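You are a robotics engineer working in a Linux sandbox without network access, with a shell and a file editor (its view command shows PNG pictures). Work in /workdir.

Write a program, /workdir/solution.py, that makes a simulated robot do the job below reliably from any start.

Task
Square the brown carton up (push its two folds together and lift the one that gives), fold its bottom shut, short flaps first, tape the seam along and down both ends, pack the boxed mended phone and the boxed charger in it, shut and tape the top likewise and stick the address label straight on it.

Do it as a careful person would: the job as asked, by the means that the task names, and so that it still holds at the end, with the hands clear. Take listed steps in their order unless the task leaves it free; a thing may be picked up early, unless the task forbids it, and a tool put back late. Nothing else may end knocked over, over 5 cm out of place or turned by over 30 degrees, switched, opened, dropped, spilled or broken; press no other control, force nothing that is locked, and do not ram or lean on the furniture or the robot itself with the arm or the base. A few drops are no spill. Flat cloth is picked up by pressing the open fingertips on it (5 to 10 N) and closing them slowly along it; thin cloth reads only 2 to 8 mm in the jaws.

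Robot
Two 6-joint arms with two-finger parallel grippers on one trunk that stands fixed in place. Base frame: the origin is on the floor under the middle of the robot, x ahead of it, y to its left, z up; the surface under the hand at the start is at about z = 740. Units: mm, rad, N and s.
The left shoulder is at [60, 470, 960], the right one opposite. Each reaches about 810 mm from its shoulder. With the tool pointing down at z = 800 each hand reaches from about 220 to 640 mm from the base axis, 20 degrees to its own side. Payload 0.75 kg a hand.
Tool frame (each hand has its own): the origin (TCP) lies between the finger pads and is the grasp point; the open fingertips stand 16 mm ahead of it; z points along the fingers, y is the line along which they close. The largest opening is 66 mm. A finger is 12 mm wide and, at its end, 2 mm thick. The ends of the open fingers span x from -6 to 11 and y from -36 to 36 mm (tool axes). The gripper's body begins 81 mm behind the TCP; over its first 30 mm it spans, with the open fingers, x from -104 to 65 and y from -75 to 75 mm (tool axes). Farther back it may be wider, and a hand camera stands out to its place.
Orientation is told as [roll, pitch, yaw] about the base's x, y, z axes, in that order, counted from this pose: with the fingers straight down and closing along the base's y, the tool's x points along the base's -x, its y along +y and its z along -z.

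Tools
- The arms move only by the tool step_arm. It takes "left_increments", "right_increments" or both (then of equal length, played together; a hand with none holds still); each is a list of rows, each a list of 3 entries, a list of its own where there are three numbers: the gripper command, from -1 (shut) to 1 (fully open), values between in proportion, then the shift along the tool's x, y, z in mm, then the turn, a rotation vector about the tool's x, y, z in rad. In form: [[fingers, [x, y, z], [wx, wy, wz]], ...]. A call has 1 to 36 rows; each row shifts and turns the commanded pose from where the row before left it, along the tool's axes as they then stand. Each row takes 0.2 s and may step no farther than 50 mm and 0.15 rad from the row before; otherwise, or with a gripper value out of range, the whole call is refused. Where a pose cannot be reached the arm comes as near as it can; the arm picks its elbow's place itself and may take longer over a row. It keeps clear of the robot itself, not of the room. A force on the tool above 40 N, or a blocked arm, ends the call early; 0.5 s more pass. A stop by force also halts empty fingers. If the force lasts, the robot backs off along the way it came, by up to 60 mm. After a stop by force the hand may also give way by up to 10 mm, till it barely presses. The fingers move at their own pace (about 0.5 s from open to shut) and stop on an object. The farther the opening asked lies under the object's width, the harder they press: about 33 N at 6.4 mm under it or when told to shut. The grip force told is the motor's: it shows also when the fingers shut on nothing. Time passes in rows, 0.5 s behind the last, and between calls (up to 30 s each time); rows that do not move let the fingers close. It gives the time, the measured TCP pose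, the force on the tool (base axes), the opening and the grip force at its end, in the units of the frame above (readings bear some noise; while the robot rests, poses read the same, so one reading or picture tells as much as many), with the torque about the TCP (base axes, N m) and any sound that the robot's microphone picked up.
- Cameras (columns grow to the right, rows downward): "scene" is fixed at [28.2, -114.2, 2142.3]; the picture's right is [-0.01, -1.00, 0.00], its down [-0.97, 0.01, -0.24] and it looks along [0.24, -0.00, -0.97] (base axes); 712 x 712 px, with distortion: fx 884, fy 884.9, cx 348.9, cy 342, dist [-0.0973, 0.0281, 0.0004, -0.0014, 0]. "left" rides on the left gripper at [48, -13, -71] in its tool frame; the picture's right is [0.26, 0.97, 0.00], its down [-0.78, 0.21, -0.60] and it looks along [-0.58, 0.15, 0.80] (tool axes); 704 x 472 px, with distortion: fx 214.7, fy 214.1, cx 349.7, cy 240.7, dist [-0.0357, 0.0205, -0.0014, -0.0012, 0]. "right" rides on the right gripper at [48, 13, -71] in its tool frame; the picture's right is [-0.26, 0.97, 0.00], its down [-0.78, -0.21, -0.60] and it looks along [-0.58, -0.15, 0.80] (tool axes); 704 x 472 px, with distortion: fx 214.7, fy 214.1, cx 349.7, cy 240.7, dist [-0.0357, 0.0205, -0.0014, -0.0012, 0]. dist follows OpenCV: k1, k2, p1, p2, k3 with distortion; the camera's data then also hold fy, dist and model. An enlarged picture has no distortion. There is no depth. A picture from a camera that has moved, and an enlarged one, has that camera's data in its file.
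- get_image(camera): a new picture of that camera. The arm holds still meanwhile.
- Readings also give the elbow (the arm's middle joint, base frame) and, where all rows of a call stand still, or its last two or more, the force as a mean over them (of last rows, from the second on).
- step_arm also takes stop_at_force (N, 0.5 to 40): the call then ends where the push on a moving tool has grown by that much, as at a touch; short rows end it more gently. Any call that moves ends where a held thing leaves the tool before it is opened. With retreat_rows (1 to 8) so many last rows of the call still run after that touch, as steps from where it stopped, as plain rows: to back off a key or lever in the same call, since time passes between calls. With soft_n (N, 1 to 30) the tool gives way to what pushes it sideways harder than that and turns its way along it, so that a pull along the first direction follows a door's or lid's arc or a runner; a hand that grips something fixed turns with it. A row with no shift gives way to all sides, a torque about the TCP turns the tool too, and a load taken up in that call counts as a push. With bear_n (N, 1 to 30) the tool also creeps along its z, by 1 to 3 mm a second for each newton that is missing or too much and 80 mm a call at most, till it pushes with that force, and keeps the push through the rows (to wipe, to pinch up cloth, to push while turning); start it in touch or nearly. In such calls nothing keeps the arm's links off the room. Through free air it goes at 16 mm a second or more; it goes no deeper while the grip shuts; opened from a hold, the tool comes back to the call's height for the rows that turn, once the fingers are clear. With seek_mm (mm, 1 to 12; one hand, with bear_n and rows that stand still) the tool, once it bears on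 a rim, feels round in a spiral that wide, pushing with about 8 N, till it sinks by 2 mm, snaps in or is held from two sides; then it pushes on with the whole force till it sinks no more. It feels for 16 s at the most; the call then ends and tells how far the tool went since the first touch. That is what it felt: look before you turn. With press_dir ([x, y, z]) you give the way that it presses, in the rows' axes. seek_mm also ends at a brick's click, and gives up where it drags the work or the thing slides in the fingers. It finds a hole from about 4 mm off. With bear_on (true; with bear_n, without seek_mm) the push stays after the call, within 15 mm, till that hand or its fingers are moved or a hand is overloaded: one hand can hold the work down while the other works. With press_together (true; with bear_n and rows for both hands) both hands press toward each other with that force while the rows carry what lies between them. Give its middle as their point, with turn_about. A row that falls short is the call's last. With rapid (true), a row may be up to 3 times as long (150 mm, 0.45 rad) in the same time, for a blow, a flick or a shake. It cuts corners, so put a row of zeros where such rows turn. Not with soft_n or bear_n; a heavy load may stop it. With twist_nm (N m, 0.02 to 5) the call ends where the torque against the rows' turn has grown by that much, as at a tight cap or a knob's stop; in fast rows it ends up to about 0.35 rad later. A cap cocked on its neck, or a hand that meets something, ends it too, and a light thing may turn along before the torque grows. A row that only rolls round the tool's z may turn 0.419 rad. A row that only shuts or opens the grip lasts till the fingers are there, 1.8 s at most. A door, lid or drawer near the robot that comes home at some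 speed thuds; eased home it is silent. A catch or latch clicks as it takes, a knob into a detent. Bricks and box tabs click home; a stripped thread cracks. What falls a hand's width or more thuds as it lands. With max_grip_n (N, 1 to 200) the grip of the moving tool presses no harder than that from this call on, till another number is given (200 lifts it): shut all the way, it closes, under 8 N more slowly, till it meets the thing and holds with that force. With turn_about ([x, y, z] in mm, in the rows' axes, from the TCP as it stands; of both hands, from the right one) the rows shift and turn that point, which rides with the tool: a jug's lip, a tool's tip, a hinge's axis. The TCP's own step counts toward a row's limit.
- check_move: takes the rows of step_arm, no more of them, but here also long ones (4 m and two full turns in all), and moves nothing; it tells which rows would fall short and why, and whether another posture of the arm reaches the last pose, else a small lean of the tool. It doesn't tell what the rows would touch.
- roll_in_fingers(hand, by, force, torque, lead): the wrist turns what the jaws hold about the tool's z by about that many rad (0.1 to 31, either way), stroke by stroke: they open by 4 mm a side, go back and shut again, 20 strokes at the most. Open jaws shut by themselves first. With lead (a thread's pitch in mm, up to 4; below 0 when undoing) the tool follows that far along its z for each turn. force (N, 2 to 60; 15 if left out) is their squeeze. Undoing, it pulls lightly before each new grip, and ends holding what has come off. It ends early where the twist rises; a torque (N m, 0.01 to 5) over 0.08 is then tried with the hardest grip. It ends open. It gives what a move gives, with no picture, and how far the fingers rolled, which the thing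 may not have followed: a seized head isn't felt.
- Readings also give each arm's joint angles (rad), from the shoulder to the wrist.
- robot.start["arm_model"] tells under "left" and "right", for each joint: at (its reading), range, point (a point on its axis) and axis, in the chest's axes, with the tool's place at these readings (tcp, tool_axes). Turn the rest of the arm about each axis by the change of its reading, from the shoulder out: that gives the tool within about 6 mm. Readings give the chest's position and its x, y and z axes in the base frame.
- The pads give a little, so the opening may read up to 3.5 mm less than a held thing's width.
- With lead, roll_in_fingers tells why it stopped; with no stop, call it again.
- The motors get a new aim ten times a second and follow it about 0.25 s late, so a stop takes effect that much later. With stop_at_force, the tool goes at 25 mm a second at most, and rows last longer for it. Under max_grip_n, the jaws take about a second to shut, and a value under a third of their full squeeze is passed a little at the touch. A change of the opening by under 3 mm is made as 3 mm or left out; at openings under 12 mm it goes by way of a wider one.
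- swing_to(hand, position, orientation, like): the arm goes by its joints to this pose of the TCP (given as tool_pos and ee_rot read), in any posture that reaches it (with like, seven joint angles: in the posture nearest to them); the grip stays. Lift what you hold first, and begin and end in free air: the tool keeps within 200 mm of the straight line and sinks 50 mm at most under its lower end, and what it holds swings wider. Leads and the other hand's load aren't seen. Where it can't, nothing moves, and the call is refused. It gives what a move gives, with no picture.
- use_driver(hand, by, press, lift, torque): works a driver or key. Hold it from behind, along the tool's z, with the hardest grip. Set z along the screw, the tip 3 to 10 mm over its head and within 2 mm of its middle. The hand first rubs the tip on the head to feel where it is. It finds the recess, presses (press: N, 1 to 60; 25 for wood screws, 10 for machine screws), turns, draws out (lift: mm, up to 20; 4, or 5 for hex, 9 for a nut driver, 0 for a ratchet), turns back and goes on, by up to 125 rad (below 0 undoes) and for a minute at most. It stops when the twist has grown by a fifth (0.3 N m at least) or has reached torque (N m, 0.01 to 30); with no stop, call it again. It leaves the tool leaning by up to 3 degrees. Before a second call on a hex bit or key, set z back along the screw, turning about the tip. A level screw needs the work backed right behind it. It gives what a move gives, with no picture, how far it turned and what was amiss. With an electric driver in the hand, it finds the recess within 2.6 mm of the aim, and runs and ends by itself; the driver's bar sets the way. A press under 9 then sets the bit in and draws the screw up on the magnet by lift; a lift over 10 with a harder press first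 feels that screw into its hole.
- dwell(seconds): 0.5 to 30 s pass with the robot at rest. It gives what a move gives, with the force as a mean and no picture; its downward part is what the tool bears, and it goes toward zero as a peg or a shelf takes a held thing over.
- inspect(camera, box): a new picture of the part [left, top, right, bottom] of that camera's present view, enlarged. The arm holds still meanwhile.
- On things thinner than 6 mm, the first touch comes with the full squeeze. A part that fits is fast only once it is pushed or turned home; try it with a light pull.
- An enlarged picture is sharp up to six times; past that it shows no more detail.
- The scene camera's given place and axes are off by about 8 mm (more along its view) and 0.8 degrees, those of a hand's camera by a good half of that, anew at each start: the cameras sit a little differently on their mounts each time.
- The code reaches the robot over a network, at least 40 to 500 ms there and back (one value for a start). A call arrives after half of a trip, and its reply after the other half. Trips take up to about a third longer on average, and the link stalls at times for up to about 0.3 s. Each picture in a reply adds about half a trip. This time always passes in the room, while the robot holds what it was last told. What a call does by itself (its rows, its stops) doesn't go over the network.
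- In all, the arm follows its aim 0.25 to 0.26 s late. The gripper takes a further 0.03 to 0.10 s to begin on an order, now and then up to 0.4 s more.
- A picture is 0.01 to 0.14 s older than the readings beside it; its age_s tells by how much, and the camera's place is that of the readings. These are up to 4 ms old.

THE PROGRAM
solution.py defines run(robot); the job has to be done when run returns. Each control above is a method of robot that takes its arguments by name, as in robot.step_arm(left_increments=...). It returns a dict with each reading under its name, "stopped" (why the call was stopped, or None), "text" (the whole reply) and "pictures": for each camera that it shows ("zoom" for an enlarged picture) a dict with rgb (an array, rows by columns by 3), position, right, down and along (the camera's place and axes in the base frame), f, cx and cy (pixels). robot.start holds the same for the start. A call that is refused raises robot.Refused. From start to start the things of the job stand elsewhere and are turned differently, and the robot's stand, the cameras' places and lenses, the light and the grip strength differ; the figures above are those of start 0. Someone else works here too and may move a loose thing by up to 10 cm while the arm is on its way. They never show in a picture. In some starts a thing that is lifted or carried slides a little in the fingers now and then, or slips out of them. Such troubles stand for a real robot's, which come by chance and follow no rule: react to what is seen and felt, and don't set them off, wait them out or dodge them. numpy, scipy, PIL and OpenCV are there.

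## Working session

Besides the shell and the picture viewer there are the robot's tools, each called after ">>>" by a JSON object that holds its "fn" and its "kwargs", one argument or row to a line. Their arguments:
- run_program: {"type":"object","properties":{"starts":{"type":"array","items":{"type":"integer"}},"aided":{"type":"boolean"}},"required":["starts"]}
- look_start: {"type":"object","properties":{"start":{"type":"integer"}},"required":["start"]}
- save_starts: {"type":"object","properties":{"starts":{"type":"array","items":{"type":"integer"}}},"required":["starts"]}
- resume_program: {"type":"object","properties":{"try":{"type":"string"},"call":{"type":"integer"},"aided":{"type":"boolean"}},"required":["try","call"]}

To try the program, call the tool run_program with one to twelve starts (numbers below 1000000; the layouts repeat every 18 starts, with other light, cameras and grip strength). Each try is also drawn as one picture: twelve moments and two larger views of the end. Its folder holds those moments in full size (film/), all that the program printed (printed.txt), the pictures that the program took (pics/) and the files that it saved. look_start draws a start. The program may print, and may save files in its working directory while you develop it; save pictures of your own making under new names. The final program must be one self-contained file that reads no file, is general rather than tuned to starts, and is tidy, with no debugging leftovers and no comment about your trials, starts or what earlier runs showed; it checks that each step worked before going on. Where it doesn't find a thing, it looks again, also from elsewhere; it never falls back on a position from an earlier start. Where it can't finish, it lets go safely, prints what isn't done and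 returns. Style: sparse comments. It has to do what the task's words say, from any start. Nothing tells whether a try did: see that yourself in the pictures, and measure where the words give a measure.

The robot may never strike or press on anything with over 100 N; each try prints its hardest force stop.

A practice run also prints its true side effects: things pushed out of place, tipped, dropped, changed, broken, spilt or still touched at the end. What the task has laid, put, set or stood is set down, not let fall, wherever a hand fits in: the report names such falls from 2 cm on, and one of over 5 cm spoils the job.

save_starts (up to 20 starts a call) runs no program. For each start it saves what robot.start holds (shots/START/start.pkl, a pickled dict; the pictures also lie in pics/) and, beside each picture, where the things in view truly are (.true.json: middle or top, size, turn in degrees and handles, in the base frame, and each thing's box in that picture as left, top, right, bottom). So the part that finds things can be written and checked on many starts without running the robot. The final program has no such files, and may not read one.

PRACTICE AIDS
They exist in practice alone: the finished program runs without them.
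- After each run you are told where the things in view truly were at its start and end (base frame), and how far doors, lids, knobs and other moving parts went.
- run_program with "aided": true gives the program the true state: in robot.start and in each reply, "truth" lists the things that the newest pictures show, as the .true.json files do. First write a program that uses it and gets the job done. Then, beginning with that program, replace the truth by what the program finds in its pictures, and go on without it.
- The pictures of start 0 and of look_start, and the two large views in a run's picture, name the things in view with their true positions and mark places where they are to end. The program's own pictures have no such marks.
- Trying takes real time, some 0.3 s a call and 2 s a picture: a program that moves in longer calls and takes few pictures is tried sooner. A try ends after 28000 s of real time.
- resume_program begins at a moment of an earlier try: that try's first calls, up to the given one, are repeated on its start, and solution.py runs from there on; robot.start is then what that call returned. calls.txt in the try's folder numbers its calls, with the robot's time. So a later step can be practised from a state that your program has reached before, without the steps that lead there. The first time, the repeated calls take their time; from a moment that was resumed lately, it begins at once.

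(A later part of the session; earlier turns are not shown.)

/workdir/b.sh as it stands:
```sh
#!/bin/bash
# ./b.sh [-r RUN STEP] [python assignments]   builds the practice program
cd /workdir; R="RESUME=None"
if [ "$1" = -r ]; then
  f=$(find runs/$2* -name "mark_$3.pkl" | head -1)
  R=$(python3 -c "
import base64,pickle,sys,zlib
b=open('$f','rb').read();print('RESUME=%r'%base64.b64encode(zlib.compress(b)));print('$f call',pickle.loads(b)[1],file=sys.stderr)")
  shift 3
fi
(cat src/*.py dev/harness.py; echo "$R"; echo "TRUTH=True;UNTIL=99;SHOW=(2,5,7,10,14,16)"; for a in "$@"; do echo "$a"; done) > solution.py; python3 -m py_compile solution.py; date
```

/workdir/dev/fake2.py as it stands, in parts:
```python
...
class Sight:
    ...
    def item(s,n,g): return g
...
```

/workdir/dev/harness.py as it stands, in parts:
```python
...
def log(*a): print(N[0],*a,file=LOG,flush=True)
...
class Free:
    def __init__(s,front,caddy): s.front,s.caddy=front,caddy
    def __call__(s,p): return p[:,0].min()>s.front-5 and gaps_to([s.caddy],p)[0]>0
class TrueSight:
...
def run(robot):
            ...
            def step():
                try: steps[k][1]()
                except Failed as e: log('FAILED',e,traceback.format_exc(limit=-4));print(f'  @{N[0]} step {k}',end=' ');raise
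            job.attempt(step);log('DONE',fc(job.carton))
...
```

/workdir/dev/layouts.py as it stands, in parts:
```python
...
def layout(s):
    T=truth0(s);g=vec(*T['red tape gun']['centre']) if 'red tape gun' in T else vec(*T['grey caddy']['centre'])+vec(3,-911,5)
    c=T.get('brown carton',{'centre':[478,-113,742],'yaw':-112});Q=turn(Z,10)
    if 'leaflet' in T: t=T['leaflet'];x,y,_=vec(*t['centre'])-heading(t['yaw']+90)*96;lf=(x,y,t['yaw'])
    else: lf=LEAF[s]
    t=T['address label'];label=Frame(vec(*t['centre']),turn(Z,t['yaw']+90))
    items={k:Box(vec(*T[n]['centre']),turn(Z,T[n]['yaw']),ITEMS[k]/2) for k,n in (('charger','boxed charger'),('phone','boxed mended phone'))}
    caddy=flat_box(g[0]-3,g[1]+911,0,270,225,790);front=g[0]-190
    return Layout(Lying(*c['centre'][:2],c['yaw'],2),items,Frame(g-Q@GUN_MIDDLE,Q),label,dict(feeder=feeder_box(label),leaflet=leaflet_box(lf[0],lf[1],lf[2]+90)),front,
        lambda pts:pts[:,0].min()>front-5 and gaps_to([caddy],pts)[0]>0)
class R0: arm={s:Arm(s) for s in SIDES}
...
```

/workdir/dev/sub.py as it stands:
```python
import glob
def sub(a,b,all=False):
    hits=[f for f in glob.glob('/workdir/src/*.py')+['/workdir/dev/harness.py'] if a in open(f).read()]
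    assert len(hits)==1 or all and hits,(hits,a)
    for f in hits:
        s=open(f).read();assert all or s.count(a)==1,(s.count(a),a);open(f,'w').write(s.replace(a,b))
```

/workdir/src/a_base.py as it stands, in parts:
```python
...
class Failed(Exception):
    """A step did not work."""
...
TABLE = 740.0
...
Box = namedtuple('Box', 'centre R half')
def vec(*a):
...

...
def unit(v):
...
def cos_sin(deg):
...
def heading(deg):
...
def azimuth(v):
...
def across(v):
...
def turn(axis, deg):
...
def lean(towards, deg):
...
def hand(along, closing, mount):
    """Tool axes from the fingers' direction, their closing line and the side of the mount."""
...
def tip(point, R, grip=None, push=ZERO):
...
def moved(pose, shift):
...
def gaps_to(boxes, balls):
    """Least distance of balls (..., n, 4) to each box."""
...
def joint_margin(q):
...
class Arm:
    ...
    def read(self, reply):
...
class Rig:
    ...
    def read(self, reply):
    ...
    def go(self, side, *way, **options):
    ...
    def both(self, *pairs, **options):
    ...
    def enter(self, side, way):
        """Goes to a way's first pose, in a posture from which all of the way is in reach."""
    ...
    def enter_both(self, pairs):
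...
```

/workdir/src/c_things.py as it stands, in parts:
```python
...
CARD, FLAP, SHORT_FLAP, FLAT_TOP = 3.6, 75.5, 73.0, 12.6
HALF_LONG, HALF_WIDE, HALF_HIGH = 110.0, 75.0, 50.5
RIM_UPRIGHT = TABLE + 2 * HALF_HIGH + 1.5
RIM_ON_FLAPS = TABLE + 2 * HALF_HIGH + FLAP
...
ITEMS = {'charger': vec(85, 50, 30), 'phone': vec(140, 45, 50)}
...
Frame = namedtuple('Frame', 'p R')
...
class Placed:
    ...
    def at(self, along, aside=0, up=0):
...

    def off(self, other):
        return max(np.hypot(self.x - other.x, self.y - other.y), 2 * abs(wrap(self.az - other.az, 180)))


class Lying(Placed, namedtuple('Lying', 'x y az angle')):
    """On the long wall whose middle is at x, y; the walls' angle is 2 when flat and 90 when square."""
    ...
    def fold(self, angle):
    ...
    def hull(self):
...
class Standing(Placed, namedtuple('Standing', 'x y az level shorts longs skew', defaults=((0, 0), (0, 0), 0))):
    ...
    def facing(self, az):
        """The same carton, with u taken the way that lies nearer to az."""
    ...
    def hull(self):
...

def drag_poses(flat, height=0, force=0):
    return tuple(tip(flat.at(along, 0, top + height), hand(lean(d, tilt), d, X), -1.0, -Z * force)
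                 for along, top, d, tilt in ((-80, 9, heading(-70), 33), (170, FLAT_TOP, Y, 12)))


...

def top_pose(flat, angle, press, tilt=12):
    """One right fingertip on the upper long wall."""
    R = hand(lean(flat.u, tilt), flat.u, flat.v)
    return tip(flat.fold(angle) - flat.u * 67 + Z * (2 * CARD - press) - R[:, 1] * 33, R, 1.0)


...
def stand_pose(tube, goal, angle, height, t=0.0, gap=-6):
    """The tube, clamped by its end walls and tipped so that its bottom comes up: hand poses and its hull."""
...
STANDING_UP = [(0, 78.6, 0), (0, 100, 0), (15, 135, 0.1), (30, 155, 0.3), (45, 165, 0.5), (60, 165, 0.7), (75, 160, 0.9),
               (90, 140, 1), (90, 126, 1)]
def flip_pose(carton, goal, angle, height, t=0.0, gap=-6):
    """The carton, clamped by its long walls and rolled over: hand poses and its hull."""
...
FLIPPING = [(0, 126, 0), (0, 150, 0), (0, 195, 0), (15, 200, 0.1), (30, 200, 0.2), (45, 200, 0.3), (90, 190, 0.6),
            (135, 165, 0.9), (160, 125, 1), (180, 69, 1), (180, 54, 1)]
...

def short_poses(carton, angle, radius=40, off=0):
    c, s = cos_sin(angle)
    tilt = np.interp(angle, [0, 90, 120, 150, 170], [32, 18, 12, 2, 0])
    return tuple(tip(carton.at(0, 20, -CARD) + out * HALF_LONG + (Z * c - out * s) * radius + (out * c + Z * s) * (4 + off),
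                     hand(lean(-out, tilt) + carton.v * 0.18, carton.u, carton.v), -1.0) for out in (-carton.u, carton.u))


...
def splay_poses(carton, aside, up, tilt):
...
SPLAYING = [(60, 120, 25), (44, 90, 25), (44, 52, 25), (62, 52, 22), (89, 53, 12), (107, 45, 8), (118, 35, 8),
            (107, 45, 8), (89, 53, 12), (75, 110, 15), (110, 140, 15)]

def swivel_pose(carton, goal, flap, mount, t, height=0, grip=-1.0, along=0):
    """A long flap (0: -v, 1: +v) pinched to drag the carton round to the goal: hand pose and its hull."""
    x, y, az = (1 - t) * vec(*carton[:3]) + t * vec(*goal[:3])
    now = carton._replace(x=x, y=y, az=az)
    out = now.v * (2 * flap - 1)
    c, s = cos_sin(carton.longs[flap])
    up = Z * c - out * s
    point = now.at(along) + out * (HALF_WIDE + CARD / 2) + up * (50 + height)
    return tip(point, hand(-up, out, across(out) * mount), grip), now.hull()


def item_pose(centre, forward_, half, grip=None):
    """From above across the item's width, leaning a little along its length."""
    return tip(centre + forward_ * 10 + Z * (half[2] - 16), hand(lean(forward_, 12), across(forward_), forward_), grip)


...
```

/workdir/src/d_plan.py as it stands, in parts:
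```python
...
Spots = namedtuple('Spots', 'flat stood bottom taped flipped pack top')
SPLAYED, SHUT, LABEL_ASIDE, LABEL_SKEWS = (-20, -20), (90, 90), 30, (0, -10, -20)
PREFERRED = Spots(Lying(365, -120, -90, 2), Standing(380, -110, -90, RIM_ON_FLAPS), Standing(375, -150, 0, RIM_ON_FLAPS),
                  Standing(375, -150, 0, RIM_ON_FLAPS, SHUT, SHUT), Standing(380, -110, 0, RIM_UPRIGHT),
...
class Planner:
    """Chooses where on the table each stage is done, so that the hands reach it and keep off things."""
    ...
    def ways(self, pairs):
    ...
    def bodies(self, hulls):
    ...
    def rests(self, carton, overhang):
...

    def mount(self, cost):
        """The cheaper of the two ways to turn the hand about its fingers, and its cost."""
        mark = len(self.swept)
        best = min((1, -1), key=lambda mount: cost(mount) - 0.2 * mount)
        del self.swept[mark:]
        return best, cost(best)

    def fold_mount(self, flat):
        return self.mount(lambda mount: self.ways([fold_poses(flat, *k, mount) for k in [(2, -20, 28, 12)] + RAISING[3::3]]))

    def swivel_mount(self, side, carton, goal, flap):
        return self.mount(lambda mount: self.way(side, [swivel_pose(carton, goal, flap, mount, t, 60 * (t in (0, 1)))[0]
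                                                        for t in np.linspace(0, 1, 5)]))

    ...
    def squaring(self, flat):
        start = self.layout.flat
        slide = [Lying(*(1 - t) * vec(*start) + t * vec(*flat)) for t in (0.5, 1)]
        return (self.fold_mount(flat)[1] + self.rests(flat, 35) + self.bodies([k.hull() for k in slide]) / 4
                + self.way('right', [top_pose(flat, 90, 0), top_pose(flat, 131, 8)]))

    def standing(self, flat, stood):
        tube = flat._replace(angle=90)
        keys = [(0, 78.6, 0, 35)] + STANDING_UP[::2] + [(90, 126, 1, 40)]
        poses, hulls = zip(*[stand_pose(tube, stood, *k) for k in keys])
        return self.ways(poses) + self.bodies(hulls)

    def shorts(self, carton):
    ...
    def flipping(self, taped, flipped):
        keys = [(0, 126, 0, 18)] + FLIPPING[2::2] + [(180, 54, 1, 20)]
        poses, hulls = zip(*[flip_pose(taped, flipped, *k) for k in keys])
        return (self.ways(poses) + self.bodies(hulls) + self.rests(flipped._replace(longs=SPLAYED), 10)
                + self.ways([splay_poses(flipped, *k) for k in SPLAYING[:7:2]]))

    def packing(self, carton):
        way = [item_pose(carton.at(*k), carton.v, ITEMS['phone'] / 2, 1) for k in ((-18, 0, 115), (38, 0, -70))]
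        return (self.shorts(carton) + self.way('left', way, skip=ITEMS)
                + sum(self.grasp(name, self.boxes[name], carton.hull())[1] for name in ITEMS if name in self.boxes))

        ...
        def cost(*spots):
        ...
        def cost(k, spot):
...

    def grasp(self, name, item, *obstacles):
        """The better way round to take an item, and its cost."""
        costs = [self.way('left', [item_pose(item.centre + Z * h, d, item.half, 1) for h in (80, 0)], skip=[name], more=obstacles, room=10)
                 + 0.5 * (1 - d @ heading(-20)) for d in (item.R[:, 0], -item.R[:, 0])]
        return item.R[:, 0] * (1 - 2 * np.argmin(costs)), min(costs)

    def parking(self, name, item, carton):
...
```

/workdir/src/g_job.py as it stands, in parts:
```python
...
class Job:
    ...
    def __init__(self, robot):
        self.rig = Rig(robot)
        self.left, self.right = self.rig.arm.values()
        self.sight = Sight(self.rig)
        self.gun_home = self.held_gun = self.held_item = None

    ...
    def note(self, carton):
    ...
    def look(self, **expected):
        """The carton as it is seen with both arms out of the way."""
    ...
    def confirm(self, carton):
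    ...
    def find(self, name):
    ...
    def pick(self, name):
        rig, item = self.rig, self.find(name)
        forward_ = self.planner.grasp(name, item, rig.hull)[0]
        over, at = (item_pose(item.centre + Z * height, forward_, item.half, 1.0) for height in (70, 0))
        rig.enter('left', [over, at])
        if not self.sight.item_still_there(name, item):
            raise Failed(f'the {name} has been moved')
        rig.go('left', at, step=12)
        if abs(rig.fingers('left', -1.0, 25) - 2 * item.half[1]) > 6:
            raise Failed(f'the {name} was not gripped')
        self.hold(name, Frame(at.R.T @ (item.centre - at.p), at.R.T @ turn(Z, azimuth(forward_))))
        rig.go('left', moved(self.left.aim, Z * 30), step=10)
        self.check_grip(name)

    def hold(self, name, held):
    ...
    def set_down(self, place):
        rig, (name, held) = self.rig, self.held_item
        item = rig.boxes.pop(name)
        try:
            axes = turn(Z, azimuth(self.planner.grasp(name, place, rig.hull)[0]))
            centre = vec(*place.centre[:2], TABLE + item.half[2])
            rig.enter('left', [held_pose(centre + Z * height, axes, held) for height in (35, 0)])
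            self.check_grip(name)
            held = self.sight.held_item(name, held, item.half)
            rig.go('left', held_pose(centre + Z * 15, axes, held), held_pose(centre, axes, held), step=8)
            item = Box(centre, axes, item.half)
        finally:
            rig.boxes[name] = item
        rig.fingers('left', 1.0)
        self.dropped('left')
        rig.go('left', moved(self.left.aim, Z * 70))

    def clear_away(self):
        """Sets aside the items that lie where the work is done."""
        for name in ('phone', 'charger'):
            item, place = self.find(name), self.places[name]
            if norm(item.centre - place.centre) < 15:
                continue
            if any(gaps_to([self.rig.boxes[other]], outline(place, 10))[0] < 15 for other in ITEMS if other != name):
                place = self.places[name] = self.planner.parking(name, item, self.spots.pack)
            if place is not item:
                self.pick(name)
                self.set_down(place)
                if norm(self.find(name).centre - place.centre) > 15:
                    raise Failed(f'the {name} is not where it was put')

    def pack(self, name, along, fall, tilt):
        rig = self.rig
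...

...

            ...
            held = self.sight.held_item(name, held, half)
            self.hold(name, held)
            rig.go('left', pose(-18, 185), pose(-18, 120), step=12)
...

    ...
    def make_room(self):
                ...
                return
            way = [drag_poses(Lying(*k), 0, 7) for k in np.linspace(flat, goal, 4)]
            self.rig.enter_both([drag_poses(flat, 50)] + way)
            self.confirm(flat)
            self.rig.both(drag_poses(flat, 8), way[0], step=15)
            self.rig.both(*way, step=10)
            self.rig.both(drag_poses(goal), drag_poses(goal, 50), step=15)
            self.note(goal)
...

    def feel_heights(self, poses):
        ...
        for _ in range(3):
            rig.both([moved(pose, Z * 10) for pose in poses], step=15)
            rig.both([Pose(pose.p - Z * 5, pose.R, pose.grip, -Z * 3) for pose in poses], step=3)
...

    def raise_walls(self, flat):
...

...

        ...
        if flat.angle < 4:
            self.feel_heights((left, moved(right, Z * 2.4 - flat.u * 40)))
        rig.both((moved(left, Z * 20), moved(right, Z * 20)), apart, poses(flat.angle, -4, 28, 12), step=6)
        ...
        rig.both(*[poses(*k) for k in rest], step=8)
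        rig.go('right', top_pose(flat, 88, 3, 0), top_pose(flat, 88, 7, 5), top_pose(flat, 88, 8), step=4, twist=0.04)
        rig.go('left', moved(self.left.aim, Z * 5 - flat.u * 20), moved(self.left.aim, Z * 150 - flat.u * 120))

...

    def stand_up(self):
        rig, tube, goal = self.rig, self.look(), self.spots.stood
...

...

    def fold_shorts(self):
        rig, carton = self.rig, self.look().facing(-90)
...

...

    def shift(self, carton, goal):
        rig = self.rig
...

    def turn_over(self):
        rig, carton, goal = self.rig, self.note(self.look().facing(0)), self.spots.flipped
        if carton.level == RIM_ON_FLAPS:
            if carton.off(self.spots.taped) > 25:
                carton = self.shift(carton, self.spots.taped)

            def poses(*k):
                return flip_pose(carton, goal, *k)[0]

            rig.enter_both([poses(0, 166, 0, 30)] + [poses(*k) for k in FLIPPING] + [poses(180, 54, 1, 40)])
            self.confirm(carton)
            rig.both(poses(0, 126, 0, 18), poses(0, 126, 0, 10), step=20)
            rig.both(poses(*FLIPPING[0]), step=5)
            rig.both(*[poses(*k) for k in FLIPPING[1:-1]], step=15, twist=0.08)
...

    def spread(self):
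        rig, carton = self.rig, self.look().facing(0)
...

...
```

View /workdir/runs/062_start7/film.png

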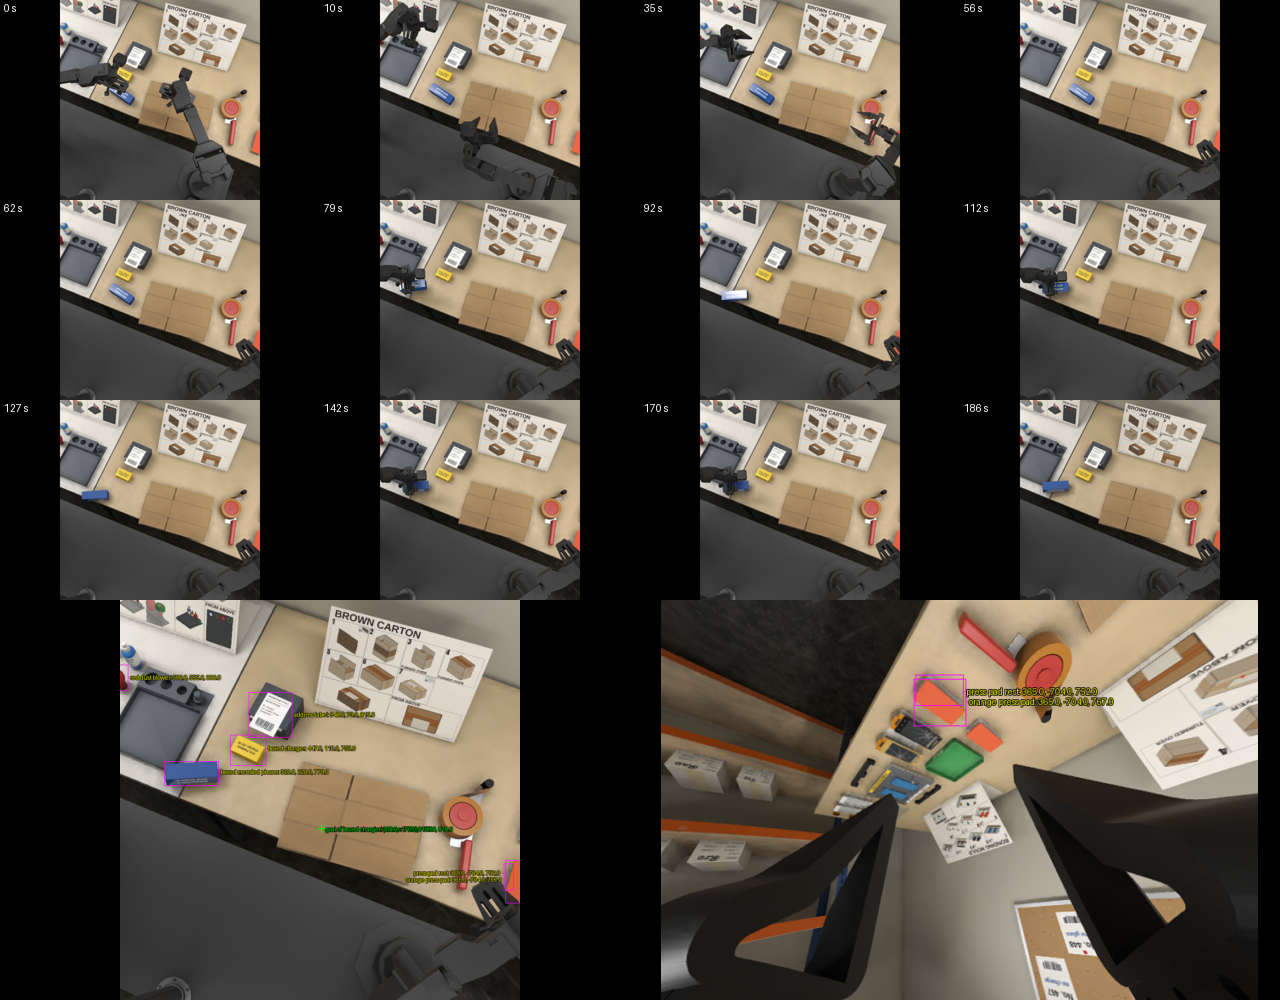

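```bash
cd /workdir; python3 - <<'E'
exec(open('/workdir/dev/sub.py').read())
s=open('src/c_things.py').read()
a=s.index('def top_pose(');b=s.index('def short_poses(')
s=s[:a]+'''def top_pose(flat, angle, press, tilt=-20, grip=-0.6):
    """The right fingertips on the upper long wall."""
    R, gap = hand(lean(flat.u, tilt), flat.u, flat.v), 33 * (grip + 1)
    height = 2 * CARD - press + max(0, gap * R[2, 1])
    return tip(flat.fold(angle) - flat.u * 67 + Z * height - R[:, 1] * gap / 2, R, grip)


def clamp_poses(middle, axis, half, gap, back, closing, tilt):
    """Both hands' fingertips against two opposite walls; the left hand pushes along the axis."""
    c, s = cos_sin(tilt)
    return tuple(tip(middle - d * (half + CARD + gap + 6 * abs(s)), hand(d * c - back[0] * s, closing, back[1]), 0.3)
                 for d in (axis, -axis))


def carrying(pose, keys, hover, leave):
    """A way for both hands, with the carton's hull: hover, close in, clamp, carry, let go and leave."""
    (angle, height, t), (last_angle, last_height, last_t) = keys[0], keys[-1]
    return zip(*[pose(angle, height + rise, t, gap) for rise, gap in (hover, (0, hover[1]), (0, 10))],
               *[pose(*key, -6) for key in keys],
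               *[pose(last_angle, last_height + rise, last_t, gap) for rise, gap in ((0, 10), leave)])


def carried(start, goal, t, height):
    x, y = (1 - t) * start[:2] + t * vec(goal.x, goal.y)
    return vec(x, y, TABLE + height)


def standing_way(tube, goal):
    """The tube, clamped by its end walls and tipped so that its bottom comes up."""
    def pose(angle, height, t, gap):
        R = turn(Z, tube.az + t * (goal.az - tube.az)) @ turn(X, -angle)
        middle = carried(tube.at(HALF_WIDE * cos_sin(tube.angle)[0]), goal, t, height)
        back = R @ unit(Z - Y)
        return (clamp_poses(middle + R @ vec(0, -15, 25), R[:, 0], HALF_LONG, gap, (back, back), R @ (Y + Z), 10),
                Box(middle, R, vec(HALF_LONG + CARD, HALF_HIGH + FLAP, HALF_WIDE + CARD)))
    return carrying(pose, [(0, 78.6, 0), (0, 100, 0), (15, 135, 0.1), (30, 155, 0.3), (45, 165, 0.5), (60, 165, 0.7),
                           (75, 160, 0.9), (90, 140, 1), (90, 126, 1)], (40, 30), (30, 40))


def flipping_way(carton, goal):
    """The carton, clamped by its long walls and rolled over."""
    def pose(angle, height, t, gap):
        R = turn(Z, carton.az + t * (goal.az - carton.az)) @ turn(Y, -angle)
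        middle, up = carried(carton.at(0), goal, t, height), R[:, 2]
        return (clamp_poses(middle - up * 5, -R[:, 1], HALF_WIDE, gap, (up, -up), R[:, 0], 12 - 24 * angle / 180),
                Box(middle - up * 36, R, vec(HALF_LONG + CARD, HALF_WIDE + CARD, 90)))
    return carrying(pose, [(0, 126, 0), (0, 150, 0), (0, 195, 0), (15, 200, 0.1), (30, 200, 0.2), (45, 200, 0.3), (90, 190, 0.6),
                           (135, 165, 0.9), (160, 125, 1), (180, 69, 1), (180, 54, 1)], (40, 20), (40, 25))


def shifting_way(carton, goal):
    """The carton, clamped high on its long walls and set down elsewhere."""
    def pose(_, height, t, gap):
        now = carton.towards(goal, t)
        return clamp_poses(now.at(0, 0, height - 20), -now.v, HALF_WIDE, gap, (Z, -Z), now.u, 22), now.hull()
    return carrying(pose, [(0, 0, 0), (0, 12, 0), (0, 12, 1), (0, 0, 1)], (40, 25), (40, 25))


'''+s[b:]
open('src/c_things.py','w').write(s)
sub('''    def off(self, other):''','''    def towards(self, goal, t):
        x, y, az = (1 - t) * vec(*self[:3]) + t * vec(*goal[:3])
        return self._replace(x=x, y=y, az=az)

    def off(self, other):''')
sub('''    x, y, az = (1 - t) * vec(*carton[:3]) + t * vec(*goal[:3])
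    now = carton._replace(x=x, y=y, az=az)
''','''    now = carton.towards(goal, t)
''')
sub("(107, 45, 8), (89, 53, 12), (75, 110, 15), (110, 140, 15)]","(107, 45, 8), (89, 53, 12), (70, 95, 25)]")
sub('''def drag_poses(flat, height=0, force=0):
    return tuple(tip(flat.at(along, 0, top + height), hand(lean(d, tilt), d, X), -1.0, -Z * force)
                 for along, top, d, tilt in ((-80, 9, heading(-70), 33), (170, FLAT_TOP, Y, 12)))''',
'''def drag_poses(flat, grasp, height=0, force=0):
    """Both hands' fingertips on the flat carton; grasp tells how the left hand leans and is turned."""
    az, mount = grasp
    return (tip(flat.at(-80, 0, 9 + height), hand(lean(heading(az), 33), heading(az), X * mount), -1.0, -Z * force),
            tip(flat.at(170, 0, FLAT_TOP + height), hand(lean(Y, 12), Y, X), -1.0, -Z * force))''')
# planner
sub('''    def mount(self, cost):
        """The cheaper of the two ways to turn the hand about its fingers, and its cost."""
        mark = len(self.swept)
        best = min((1, -1), key=lambda mount: cost(mount) - 0.2 * mount)
        del self.swept[mark:]
        return best, cost(best)
''','''    def choose(self, options, cost):
        """The cheapest option, with a liking for the early ones, and its cost."""
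        mark = len(self.swept)
        best = options[np.argmin([cost(option) + 0.3 * k for k, option in enumerate(options)])]
        del self.swept[mark:]
        return best, cost(best)

    def drag_grasp(self, flat, goal):
        return self.choose(list(product((-70, -50, -90, -30), (1, -1))),
                           lambda grasp: self.ways([drag_poses(flat.towards(goal, t), grasp) for t in (0, 0.5, 1)]))
''')
sub("return self.mount(lambda mount: self.ways([fold_poses","return self.choose((1, -1), lambda mount: self.ways([fold_poses")
sub('''        return self.mount(lambda mount: self.way(side, [swivel_pose(carton, goal, flap, mount, t, 60 * (t in (0, 1)))[0]
                                                        for t in np.linspace(0, 1, 5)]))''',
'''        return self.choose((1, -1), lambda mount: self.way(side, [swivel_pose(carton, goal, flap, mount, t, 60 * (t in (0, 1)))[0]
                                                                  for t in np.linspace(0, 1, 5)]))''')
sub('''        start = self.layout.flat
        slide = [Lying(*(1 - t) * vec(*start) + t * vec(*flat)) for t in (0.5, 1)]
''','''        slide = [self.layout.flat.towards(flat, t) for t in (0.5, 1)]
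''')
sub("[top_pose(flat, 90, 0), top_pose(flat, 131, 8)]","[top_pose(flat, 88, 8, 12, 1), top_pose(flat, 131, 8)]")
sub('''        tube = flat._replace(angle=90)
        keys = [(0, 78.6, 0, 35)] + STANDING_UP[::2] + [(90, 126, 1, 40)]
        poses, hulls = zip(*[stand_pose(tube, stood, *k) for k in keys])
        return self.ways(poses) + self.bodies(hulls)''','''        poses, hulls = standing_way(flat._replace(angle=90), stood)
        return self.ways(poses) + self.bodies(hulls[3:-2:2])''')
sub('''        keys = [(0, 126, 0, 18)] + FLIPPING[2::2] + [(180, 54, 1, 20)]
        poses, hulls = zip(*[flip_pose(taped, flipped, *k) for k in keys])
        return (self.ways(poses) + self.bodies(hulls) + self.rests(flipped._replace(longs=SPLAYED), 10)
                + self.ways([splay_poses(flipped, *k) for k in SPLAYING[:7:2]]))''','''        poses, hulls = flipping_way(taped, flipped)
        return (self.ways(poses) + self.bodies(hulls[3:-2:2]) + self.rests(flipped._replace(longs=SPLAYED), 10)
                + self.ways([splay_poses(flipped, *k) for k in SPLAYING[::3]]))''')
# job
sub('''            way = [drag_poses(Lying(*k), 0, 7) for k in np.linspace(flat, goal, 4)]
            self.rig.enter_both([drag_poses(flat, 50)] + way)
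            self.confirm(flat)
            self.rig.both(drag_poses(flat, 8), way[0], step=15)
            self.rig.both(*way, step=10)
            self.rig.both(drag_poses(goal), drag_poses(goal, 50), step=15)''','''            grasp = self.planner.drag_grasp(flat, goal)[0]
            way = [drag_poses(flat.towards(goal, t), grasp, 0, 7) for t in np.linspace(0, 1, 4)]
            self.rig.enter_both([drag_poses(flat, grasp, 50)] + way)
            self.confirm(flat)
            self.rig.both(drag_poses(flat, grasp, 8), way[0], step=15)
            self.rig.both(*way, step=10)
            self.rig.both(drag_poses(goal, grasp), drag_poses(goal, grasp, 50), step=15)''')
sub("moved(right, Z * 2.4 - flat.u * 40)","moved(right, Z * 2.4 - flat.u * 185)")
sub("            rig.both([moved(pose, Z * 10) for pose in poses], step=15)","            rig.both([moved(pose, Z * 25) for pose in poses], [moved(pose, Z * 8) for pose in poses])")
sub('''        rig.go('right', top_pose(flat, 88, 3, 0), top_pose(flat, 88, 7, 5), top_pose(flat, 88, 8), step=4, twist=0.04)
        rig.go('left', moved(self.left.aim, Z * 5 - flat.u * 20), moved(self.left.aim, Z * 150 - flat.u * 120))''',
'''        rig.go('right', *[top_pose(flat, 88, *k, 1.0) for k in ((3, 0), (7, 5), (8, 12))], step=4, twist=0.04)
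        rig.go('left', moved(self.left.aim, Z * 10 - flat.u * 10), moved(self.left.aim, Z * 100 - flat.u * 60),
               moved(self.left.aim, Z * 170 - flat.u * 140))
        rig.go('right', *[top_pose(flat, 88, 8, 12, grip) for grip in np.linspace(0.8, -0.6, 8)], step=2)
        rig.go('right', top_pose(flat, 88, 8, 0), top_pose(flat, 88, 8), twist=0.05)''')
s=open('src/g_job.py').read()
a=s.index('    def stand_up(');b=s.index('    def fold_shorts(')
s=s[:a]+'''    def carry(self, carton, way):
        rig = self.rig
        rig.enter_both(way)
        self.confirm(carton)
        rig.both(*way[1:3], step=20)
        rig.both(way[3], step=5)
        rig.both(*way[4:-3], step=15, twist=0.08)
        rig.both(*way[-3:-1], step=5)
        rig.both(way[-1], step=12)

    def stand_up(self):
        tube = self.look()
        if isinstance(tube, Lying):
            self.carry(tube, next(standing_way(tube, self.spots.stood)))
            self.note(self.spots.stood)
        if not isinstance(self.look(), Standing):
            raise Failed('the carton does not stand')

'''+s[b:]
a=s.index('    def shift(');b=s.index('    def spread(')
s=s[:a]+'''    def turn_over(self):
        carton, spots = self.note(self.look().facing(0)), self.spots
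        if carton.level == RIM_ON_FLAPS:
            if carton.off(spots.taped) > 25:
                self.carry(carton, next(shifting_way(carton, spots.taped)))
                self.note(spots.taped)
                carton = self.look()
            self.carry(carton, next(flipping_way(carton, spots.flipped)))
            self.note(spots.flipped)
        if self.look().level != RIM_UPRIGHT:
            raise Failed('the carton is not upright')

'''+s[b:]
open('src/g_job.py','w').write(s)
sub("and gaps_to([s.caddy],p)[0]>0","and gaps_to([s.caddy],p*vec(1,1,0,1)+vec(0,0,760,0))[0]>5")
sub("log('FAILED',e,traceback.format_exc(limit=-4))","log('FAILED',e,'<'.join(f'{f.name}:{f.lineno}' for f in traceback.extract_tb(e.__traceback__)[::-1]))")
E
sed -i 's/gaps_to(\[caddy\],pts)\[0\]>0/gaps_to([caddy],pts*vec(1,1,0,1)+vec(0,0,760,0))[0]>5/' dev/layouts.py
cat > /tmp/a.py <<'E'
exec(open('/workdir/dev/layouts.py').read().split("if __name__")[0])
for s in range(18):
    L=layout(s);P=Planner(R0,L);o=f'{s}'
    for n,it in L.items.items():
        P.boxes.update(L.items);d,c=P.grasp(n,it,L.flat.hull());m=max(joint_margin(q).min() for q in R0.arm['left'].along([item_pose(it.centre+Z*h,d,it.half) for h in (0,70)]))
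        o+=f' {n[0]}{it.centre[:2].astype(int)} {azimuth(d):.0f} c{c:.0f} m{m:.2f}'
    print(o)
E
python3 /tmp/a.py; python3 -W ignore dev/fake2.py 2 3 4 6 7 8 9 11 13 > /tmp/f1.txt & python3 -W ignore dev/fake2.py 0 1 5 10 14 15 16 17 > /tmp/f2.txt; wait; cat /tmp/f1.txt /tmp/f2.txt
```

```text
0 c[446 204] 18 c0 m0.59 p[271 123] -80 c0 m0.63
1 c[375  31] -5 c0 m0.39 p[498 192] -75 c0 m0.51
2 c[432 240] -80 c3 m0.66 p[243 255] -87 c4 m0.48
3 c[496 266] -65 c0 m0.57 p[381 276] -71 c0 m0.64
4 c[381 102] -91 c0 m0.55 p[348 245] -87 c0 m0.66
5 c[292 110] -80 c0 m0.63 p[306 251] -4 c0 m0.55
6 c[384 160] 1 c0 m0.64 p[298  17] -30 c0 m0.54
7 c[447 110] -94 c3 m0.43 p[337  72] -103 c0 m0.59
8 c[289 -34] -26 c0 m0.37 p[374  82] 16 c0 m0.53
9 c[458 108] 42 c0 m0.34 p[313 136] -78 c0 m0.67
10 c[272  44] -8 c0 m0.57 p[286 149] -21 c0 m0.65
11 c[431 193] -74 c0 m0.62 p[310 161] -51 c0 m0.59
12 c[478 -39] 4 c27 m-0.16 p[349  75] -94 c0 m0.59
13 c[354 252] 47 c0 m0.77 p[230 230] -100 c12 m0.53
14 c[282 233] -43 c0 m0.39 p[271 124] 18 c0 m0.75
15 c[419 203] -91 c0 m0.63 p[450  66] 14 c0 m0.34
16 c[272 303] -68 c0 m0.36 p[260 162] -105 c0 m0.66
17 c[347  77] -13 c0 m0.56 p[252  91] -98 c1 m0.71
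2 1106s 470c cpu7  [1 lplat -1 pick:99]
3 1073s 446c cpu8 
4 1066s 445c cpu11  [2 lphon -2 raise_walls:224] [8 rgun -5 carry:250]
6 1053s 441c cpu10 
7 1069s 449c cpu8 
8 1062s 443c cpu10 
9 1064s 448c cpu9  [8 rgun -5 carry:250]
11 1045s 437c cpu9 
13 1105s 465c cpu10  [1 lplat -8 pick:100]
0 1069s 448c cpu7 
1 1066s 447c cpu8 
5 1068s 448c cpu9 
10 1060s 443c cpu10  [16 rleaf -4 tape_far_end:376] [16 rplat 2 tape_near_end:399] [17 lplat -6 label:464]
14 1106s 471c cpu11  [8 rgun -0 carry:253]
15 1072s 445c cpu11 
16 1099s 457c cpu13  [8 rgun -4 carry:253] [17 lplat -10 take_label:438]
17 1077s 449c cpu10 
```

```bash
cd /workdir; python3 - <<'E'
exec(open('/workdir/dev/sub.py').read())
sub('''def item_pose(centre, forward_, half, grip=None):
    """From above across the item's width, leaning a little along its length."""
    return tip(centre + forward_ * 10 + Z * (half[2] - 16), hand(lean(forward_, 12), across(forward_), forward_), grip)
''','''def item_grasp(item, way_round, tilt, roll):
    """From above across the item's width: the hand's pose, and the item's place in that hand."""
    axes = turn(Z, azimuth(item.R[:, 0]) + way_round) @ turn(X, roll)
    pose = tip(item.centre + axes @ vec(10, 0, item.half[2] - 16), axes @ hand(lean(X, tilt), Y, X), 1.0)
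    return pose, Frame(pose.R.T @ (item.centre - pose.p), pose.R.T @ axes)
''')
sub('''        way = [item_pose(carton.at(*k), carton.v, ITEMS['phone'] / 2, 1) for k in ((-18, 0, 115), (38, 0, -70))]
        return (self.shorts(carton) + self.way('left', way, skip=ITEMS)
                + sum(self.grasp(name, self.boxes[name], carton.hull())[1] for name in ITEMS if name in self.boxes))''',
'''        way = [item_grasp(Box(carton.at(*k), turn(Z, carton.az + 90), ITEMS['phone'] / 2), *PLAIN_GRASPS[0])[0]
               for k in ((-18, 0, 115), (38, 0, -70))]
        return (self.shorts(carton) + self.way('left', way, skip=ITEMS)
                + sum(self.grasp(name, self.boxes[name], carton.hull())[1] for name in ITEMS if name in self.boxes))''')
sub('''    def grasp(self, name, item, *obstacles):
        """The better way round to take an item, and its cost."""
        costs = [self.way('left', [item_pose(item.centre + Z * h, d, item.half, 1) for h in (80, 0)], skip=[name], more=obstacles, room=10)
                 + 0.5 * (1 - d @ heading(-20)) for d in (item.R[:, 0], -item.R[:, 0])]
        return item.R[:, 0] * (1 - 2 * np.argmin(costs)), min(costs)
''','''    def grasp(self, name, item, hull, options=PLAIN_GRASPS):
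        def cost(option):
            pose = item_grasp(item, *option)[0]
            return (self.way('left', [moved(pose, Z * 70), pose], skip=[name], more=[hull], room=10)
                    + 0.5 * (1 + pose.R[:, 0] @ heading(-20)))
        return self.choose(options, cost)
''')
sub('''PREFERRED = Spots(''','''PLAIN_GRASPS = [(0, 12, 0), (180, 12, 0)]
ALL_GRASPS = [(way_round, tilt, roll) for tilt, roll, way_round in product((12, 25, 38), (0, -12, 12), (0, 180))]
PREFERRED = Spots(''')
sub('''        rig, item = self.rig, self.find(name)
        forward_ = self.planner.grasp(name, item, rig.hull)[0]
        over, at = (item_pose(item.centre + Z * height, forward_, item.half, 1.0) for height in (70, 0))
        rig.enter('left', [over, at])''','''        rig, item = self.rig, self.find(name)
        self.grasp = self.planner.grasp(name, item, rig.hull, ALL_GRASPS)[0]
        at, held = item_grasp(item, *self.grasp)
        rig.enter('left', [moved(at, Z * 70), at])''')
sub("self.hold(name, Frame(at.R.T @ (item.centre - at.p), at.R.T @ turn(Z, azimuth(forward_))))","self.hold(name, held)")
sub('''            axes = turn(Z, azimuth(self.planner.grasp(name, place, rig.hull)[0]))
''','''            way_round = self.planner.grasp(name, place, rig.hull, [(k, self.grasp[1], 0) for k in (0, 180)])[0][0]
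            axes = turn(Z, azimuth(place.R[:, 0]) + way_round)
''')
sub('''            self.pick(name)
            half, held''','''            self.pick(name)
            if self.grasp[1] > 12:
                self.set_down(self.places[name])
                raise Failed(f'the {name} had to be fetched nearer first')
            half, held''')
sub("self.gun_home = self.held_gun = self.held_item = None","self.gun_home = self.held_gun = self.held_item = self.grasp = None")
E
python3 -W ignore dev/fake2.py 12 & python3 -W ignore dev/fake2.py 13; wait; ./b.sh
```

```text
13 1106s 465c cpu10 
12 62s 28c cpu10  FAILED 1 the left arm cannot reach enter:461<enter_both:468<make_room:187
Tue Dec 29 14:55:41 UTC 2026
```

>>> {"fn": "run_program", "kwargs": {
  "starts": [1,7],
  "aided": true
}}

```text
start 1: the program ran to its end; ended at 470 s after 205 calls; force stops 0; side effects: none; picture: runs/063_start1/film.png
truly, at the start (base frame, mm): brown carton middle [366.0, -156.0, 742.0], turned -73.0 degrees; boxed mended phone middle [498.0, 192.0, 765.0], turned -75.0 degrees; brown carton inside top [324.0, -169.0, 818.0], turned -73.0 degrees; boxed charger middle [375.0, 31.0, 755.0], turned -5.0 degrees; address label middle [611.0, 122.0, 815.0], turned -112.0 degrees; brown carton left wall middle [356.0, -122.0, 748.0], turned to 2.0 degrees (shut 90.0, open 0.0); brown carton back wall middle [410.0, -299.0, 751.0], turned to 178.0 degrees (shut 90.0, open 0.0); brown carton left bottom flap middle [275.0, -147.0, 748.0], turned to 0.0 degrees (shut 90.0, open 0.0); brown carton front bottom flap middle [281.0, -182.0, 742.0], turned to 0.0 degrees (shut 90.0, open 0.0); brown carton left top flap middle [437.0, -97.0, 748.0], turned to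 0.0 degrees (shut 90.0, open 0.0); brown carton front top flap middle [451.0, -130.0, 742.0], turned to 0.0 degrees (shut 90.0, open 0.0); brown carton back bottom flap middle [325.0, -325.0, 751.0], turned to 0.0 degrees (shut 90.0, open 0.0); brown carton back top flap middle [495.0, -273.0, 751.0], turned to 0.0 degrees (shut 90.0, open 0.0); label feeder middle [635.0, 112.0, 777.0], turned -112.0 degrees; grey caddy middle [441.0, 390.0, 764.0], turned -90.0 degrees; red tape gun middle [444.0, -521.0, 769.0], turned 10.0 degrees
truly, at the end (base frame, mm): brown carton middle [307.0, -107.0, 866.0], turned -89.0 degrees; boxed mended phone middle [494.0, 211.0, 765.0], turned -30.0 degrees; brown carton inside top [384.0, -105.0, 911.0], turned -89.0 degrees; boxed charger middle [359.0, 212.0, 755.0], turned -30.0 degrees; address label middle [611.0, 122.0, 815.0], turned -112.0 degrees; orange press pad middle [365.0, -704.0, 767.0], turned -90.0 degrees; brown carton right bottom flap middle [386.0, -221.0, 951.0], turned to 0.0 degrees (shut 90.0, open 0.0); press pad rest middle [365.0, -704.0, 752.0], turned -90.0 degrees; red tape gun middle [444.0, -521.0, 769.0], turned 10.0 degrees; red dust blower middle [500.0, 555.0, 800.0], turned -90.0 degrees
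truly, parts that move: brown carton left wall turns from 90 (shut) to 0 (open) degrees: 2 at the start, 2 to 135 on the way, 87.5 at the end; brown carton back wall turns from 90 (shut) to 0 (open) degrees: 178 at the start, 45 to 178 on the way, 92.5 at the end; brown carton left bottom flap turns from 90 (shut) to 0 (open) degrees: 0 at the start, 0 to 0 on the way, -0 at the end; brown carton front bottom flap turns from 90 (shut) to 0 (open) degrees: 0 at the start, 0 to 0 on the way, 0 at the end; brown carton left top flap turns from 90 (shut) to 0 (open) degrees: 0 at the start, 0 to 0 on the way, -0 at the end; brown carton front top flap turns from 90 (shut) to 0 (open) degrees: 0 at the start, 0 to 0.6 on the way, 0.6 at the end; brown carton back bottom flap turns from 90 (shut) to 0 (open) degrees: 0 at the start, 0 to 0 on the way, 0 at the end; brown carton back top flap turns from 90 (shut) to 0 (open) degrees: 0 at the start, 0 to 0 on the way, 0 at the end
  @117 step 2 Trying again: the carton is not square
2 L(364,-104,-89) th92.7
  @178 step 3 Trying again: carton tumbled {'name': 'brown carton', 'centre': [307.0, -107.0, 866.0], 'size': [220.0, 101.0, 4.0], 'yaw': -89.0, 'tilt': 90, 'foot_top_z': [816.0, 917.0]}
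  @185 step 3 Trying again: carton tumbled {'name': 'brown carton', 'centre': [307.0, -107.0, 866.0], 'size': [220.0, 101.0, 4.0], 'yaw': -89.0, 'tilt': 90, 'foot_top_z': [816.0, 917.0]}
  @192 step 3 Trying again: carton tumbled {'name': 'brown carton', 'centre': [307.0, -107.0, 866.0], 'size': [220.0, 101.0, 4.0], 'yaw': -89.0, 'tilt': 90, 'foot_top_z': [816.0, 917.0]}
  @199 step 3 Giving up: carton tumbled {'name': 'brown carton', 'centre': [307.0, -107.0, 866.0], 'size': [220.0, 101.0, 4.0], 'yaw': -89.0, 'tilt': 90, 'foot_top_z': [816.0, 917.0]}
NOT DONE from 3 stand it bottom up
calls 205 cpu 21

start 7: the program ran to its end; ended at 336 s after 177 calls; force stops 0; side effects: none; picture: runs/063_start7/film.png
truly, at the start (base frame, mm): brown carton middle [362.0, -165.0, 742.0], turned -84.0 degrees; boxed mended phone middle [337.0, 72.0, 765.0], turned 77.0 degrees; brown carton inside top [318.0, -170.0, 818.0], turned -84.0 degrees; boxed charger middle [447.0, 110.0, 755.0], turned 86.0 degrees; address label middle [548.0, 79.0, 815.0], turned -94.0 degrees; brown carton back wall middle [377.0, -314.0, 751.0], turned to 178.0 degrees (shut 90.0, open 0.0); brown carton left wall middle [358.0, -130.0, 748.0], turned to 2.0 degrees (shut 90.0, open 0.0); brown carton front bottom flap middle [274.0, -174.0, 742.0], turned to 0.0 degrees (shut 90.0, open 0.0); brown carton left bottom flap middle [274.0, -139.0, 748.0], turned to 0.0 degrees (shut 90.0, open 0.0); brown carton back bottom flap middle [289.0, -323.0, 751.0], turned to 0.0 degrees (shut 90.0, open 0.0); brown carton front top flap middle [450.0, -156.0, 742.0], turned to 0.0 degrees (shut 90.0, open 0.0); brown carton left top flap middle [443.0, -122.0, 748.0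], turned to 0.0 degrees (shut 90.0, open 0.0); brown carton back top flap middle [465.0, -305.0, 751.0], turned to 0.0 degrees (shut 90.0, open 0.0); red tape gun middle [444.0, -521.0, 769.0], turned 10.0 degrees; label feeder middle [574.0, 77.0, 777.0], turned -94.0 degrees; leaflet middle [771.0, -209.0, 873.0], turned -85.0 degrees
truly, at the end (base frame, mm): brown carton middle [306.0, -110.0, 866.0], turned -91.0 degrees; boxed mended phone middle [333.0, 209.0, 765.0], turned 30.0 degrees; brown carton inside top [382.0, -111.0, 911.0], turned -91.0 degrees; boxed charger middle [466.0, 196.0, 755.0], turned -30.0 degrees; address label middle [548.0, 79.0, 815.0], turned -94.0 degrees; orange press pad middle [365.0, -704.0, 767.0], turned -90.0 degrees; brown carton right bottom flap middle [381.0, -224.0, 951.0], turned to 0.0 degrees (shut 90.0, open 0.0); press pad rest middle [365.0, -704.0, 752.0], turned -90.0 degrees; red dust blower middle [500.0, 555.0, 800.0], turned -90.0 degrees
truly, parts that move: brown carton back wall turns from 90 (shut) to 0 (open) degrees: 178 at the start, 45.1 to 178 on the way, 90.9 at the end; brown carton left wall turns from 90 (shut) to 0 (open) degrees: 2 at the start, 2 to 134.9 on the way, 89.1 at the end; brown carton front bottom flap turns from 90 (shut) to 0 (open) degrees: 0 at the start, 0 to 0.3 on the way, 0.3 at the end; brown carton left bottom flap turns from 90 (shut) to 0 (open) degrees: 0 at the start, 0 to 0 on the way, -0 at the end; brown carton back bottom flap turns from 90 (shut) to 0 (open) degrees: 0 at the start, 0 to 0 on the way, 0 at the end; brown carton front top flap turns from 90 (shut) to 0 (open) degrees: 0 at the start, 0 to 0.4 on the way, 0.4 at the end; brown carton left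 top flap turns from 90 (shut) to 0 (open) degrees: 0 at the start, 0 to 2.6 on the way, 1.3 at the end; brown carton back top flap turns from 90 (shut) to 0 (open) degrees: 0 at the start, -0.1 to 0 on the way, -0.1 at the end
2 L(379,-133,-93) th92.5
  @150 step 3 Trying again: carton tumbled {'name': 'brown carton', 'centre': [306.0, -110.0, 866.0], 'size': [220.0, 101.0, 4.0], 'yaw': -91.0, 'tilt': 90, 'foot_top_z': [816.0, 917.0]}
  @157 step 3 Trying again: carton tumbled {'name': 'brown carton', 'centre': [306.0, -110.0, 866.0], 'size': [220.0, 101.0, 4.0], 'yaw': -91.0, 'tilt': 90, 'foot_top_z': [816.0, 917.0]}
  @164 step 3 Trying again: carton tumbled {'name': 'brown carton', 'centre': [306.0, -110.0, 866.0], 'size': [220.0, 101.0, 4.0], 'yaw': -91.0, 'tilt': 90, 'foot_top_z': [816.0, 917.0]}
  @171 step 3 Giving up: carton tumbled {'name': 'brown carton', 'centre': [306.0, -110.0, 866.0], 'size': [220.0, 101.0, 4.0], 'yaw': -91.0, 'tilt': 90, 'foot_top_z': [816.0, 917.0]}
NOT DONE from 3 stand it bottom up
calls 177 cpu 21
```

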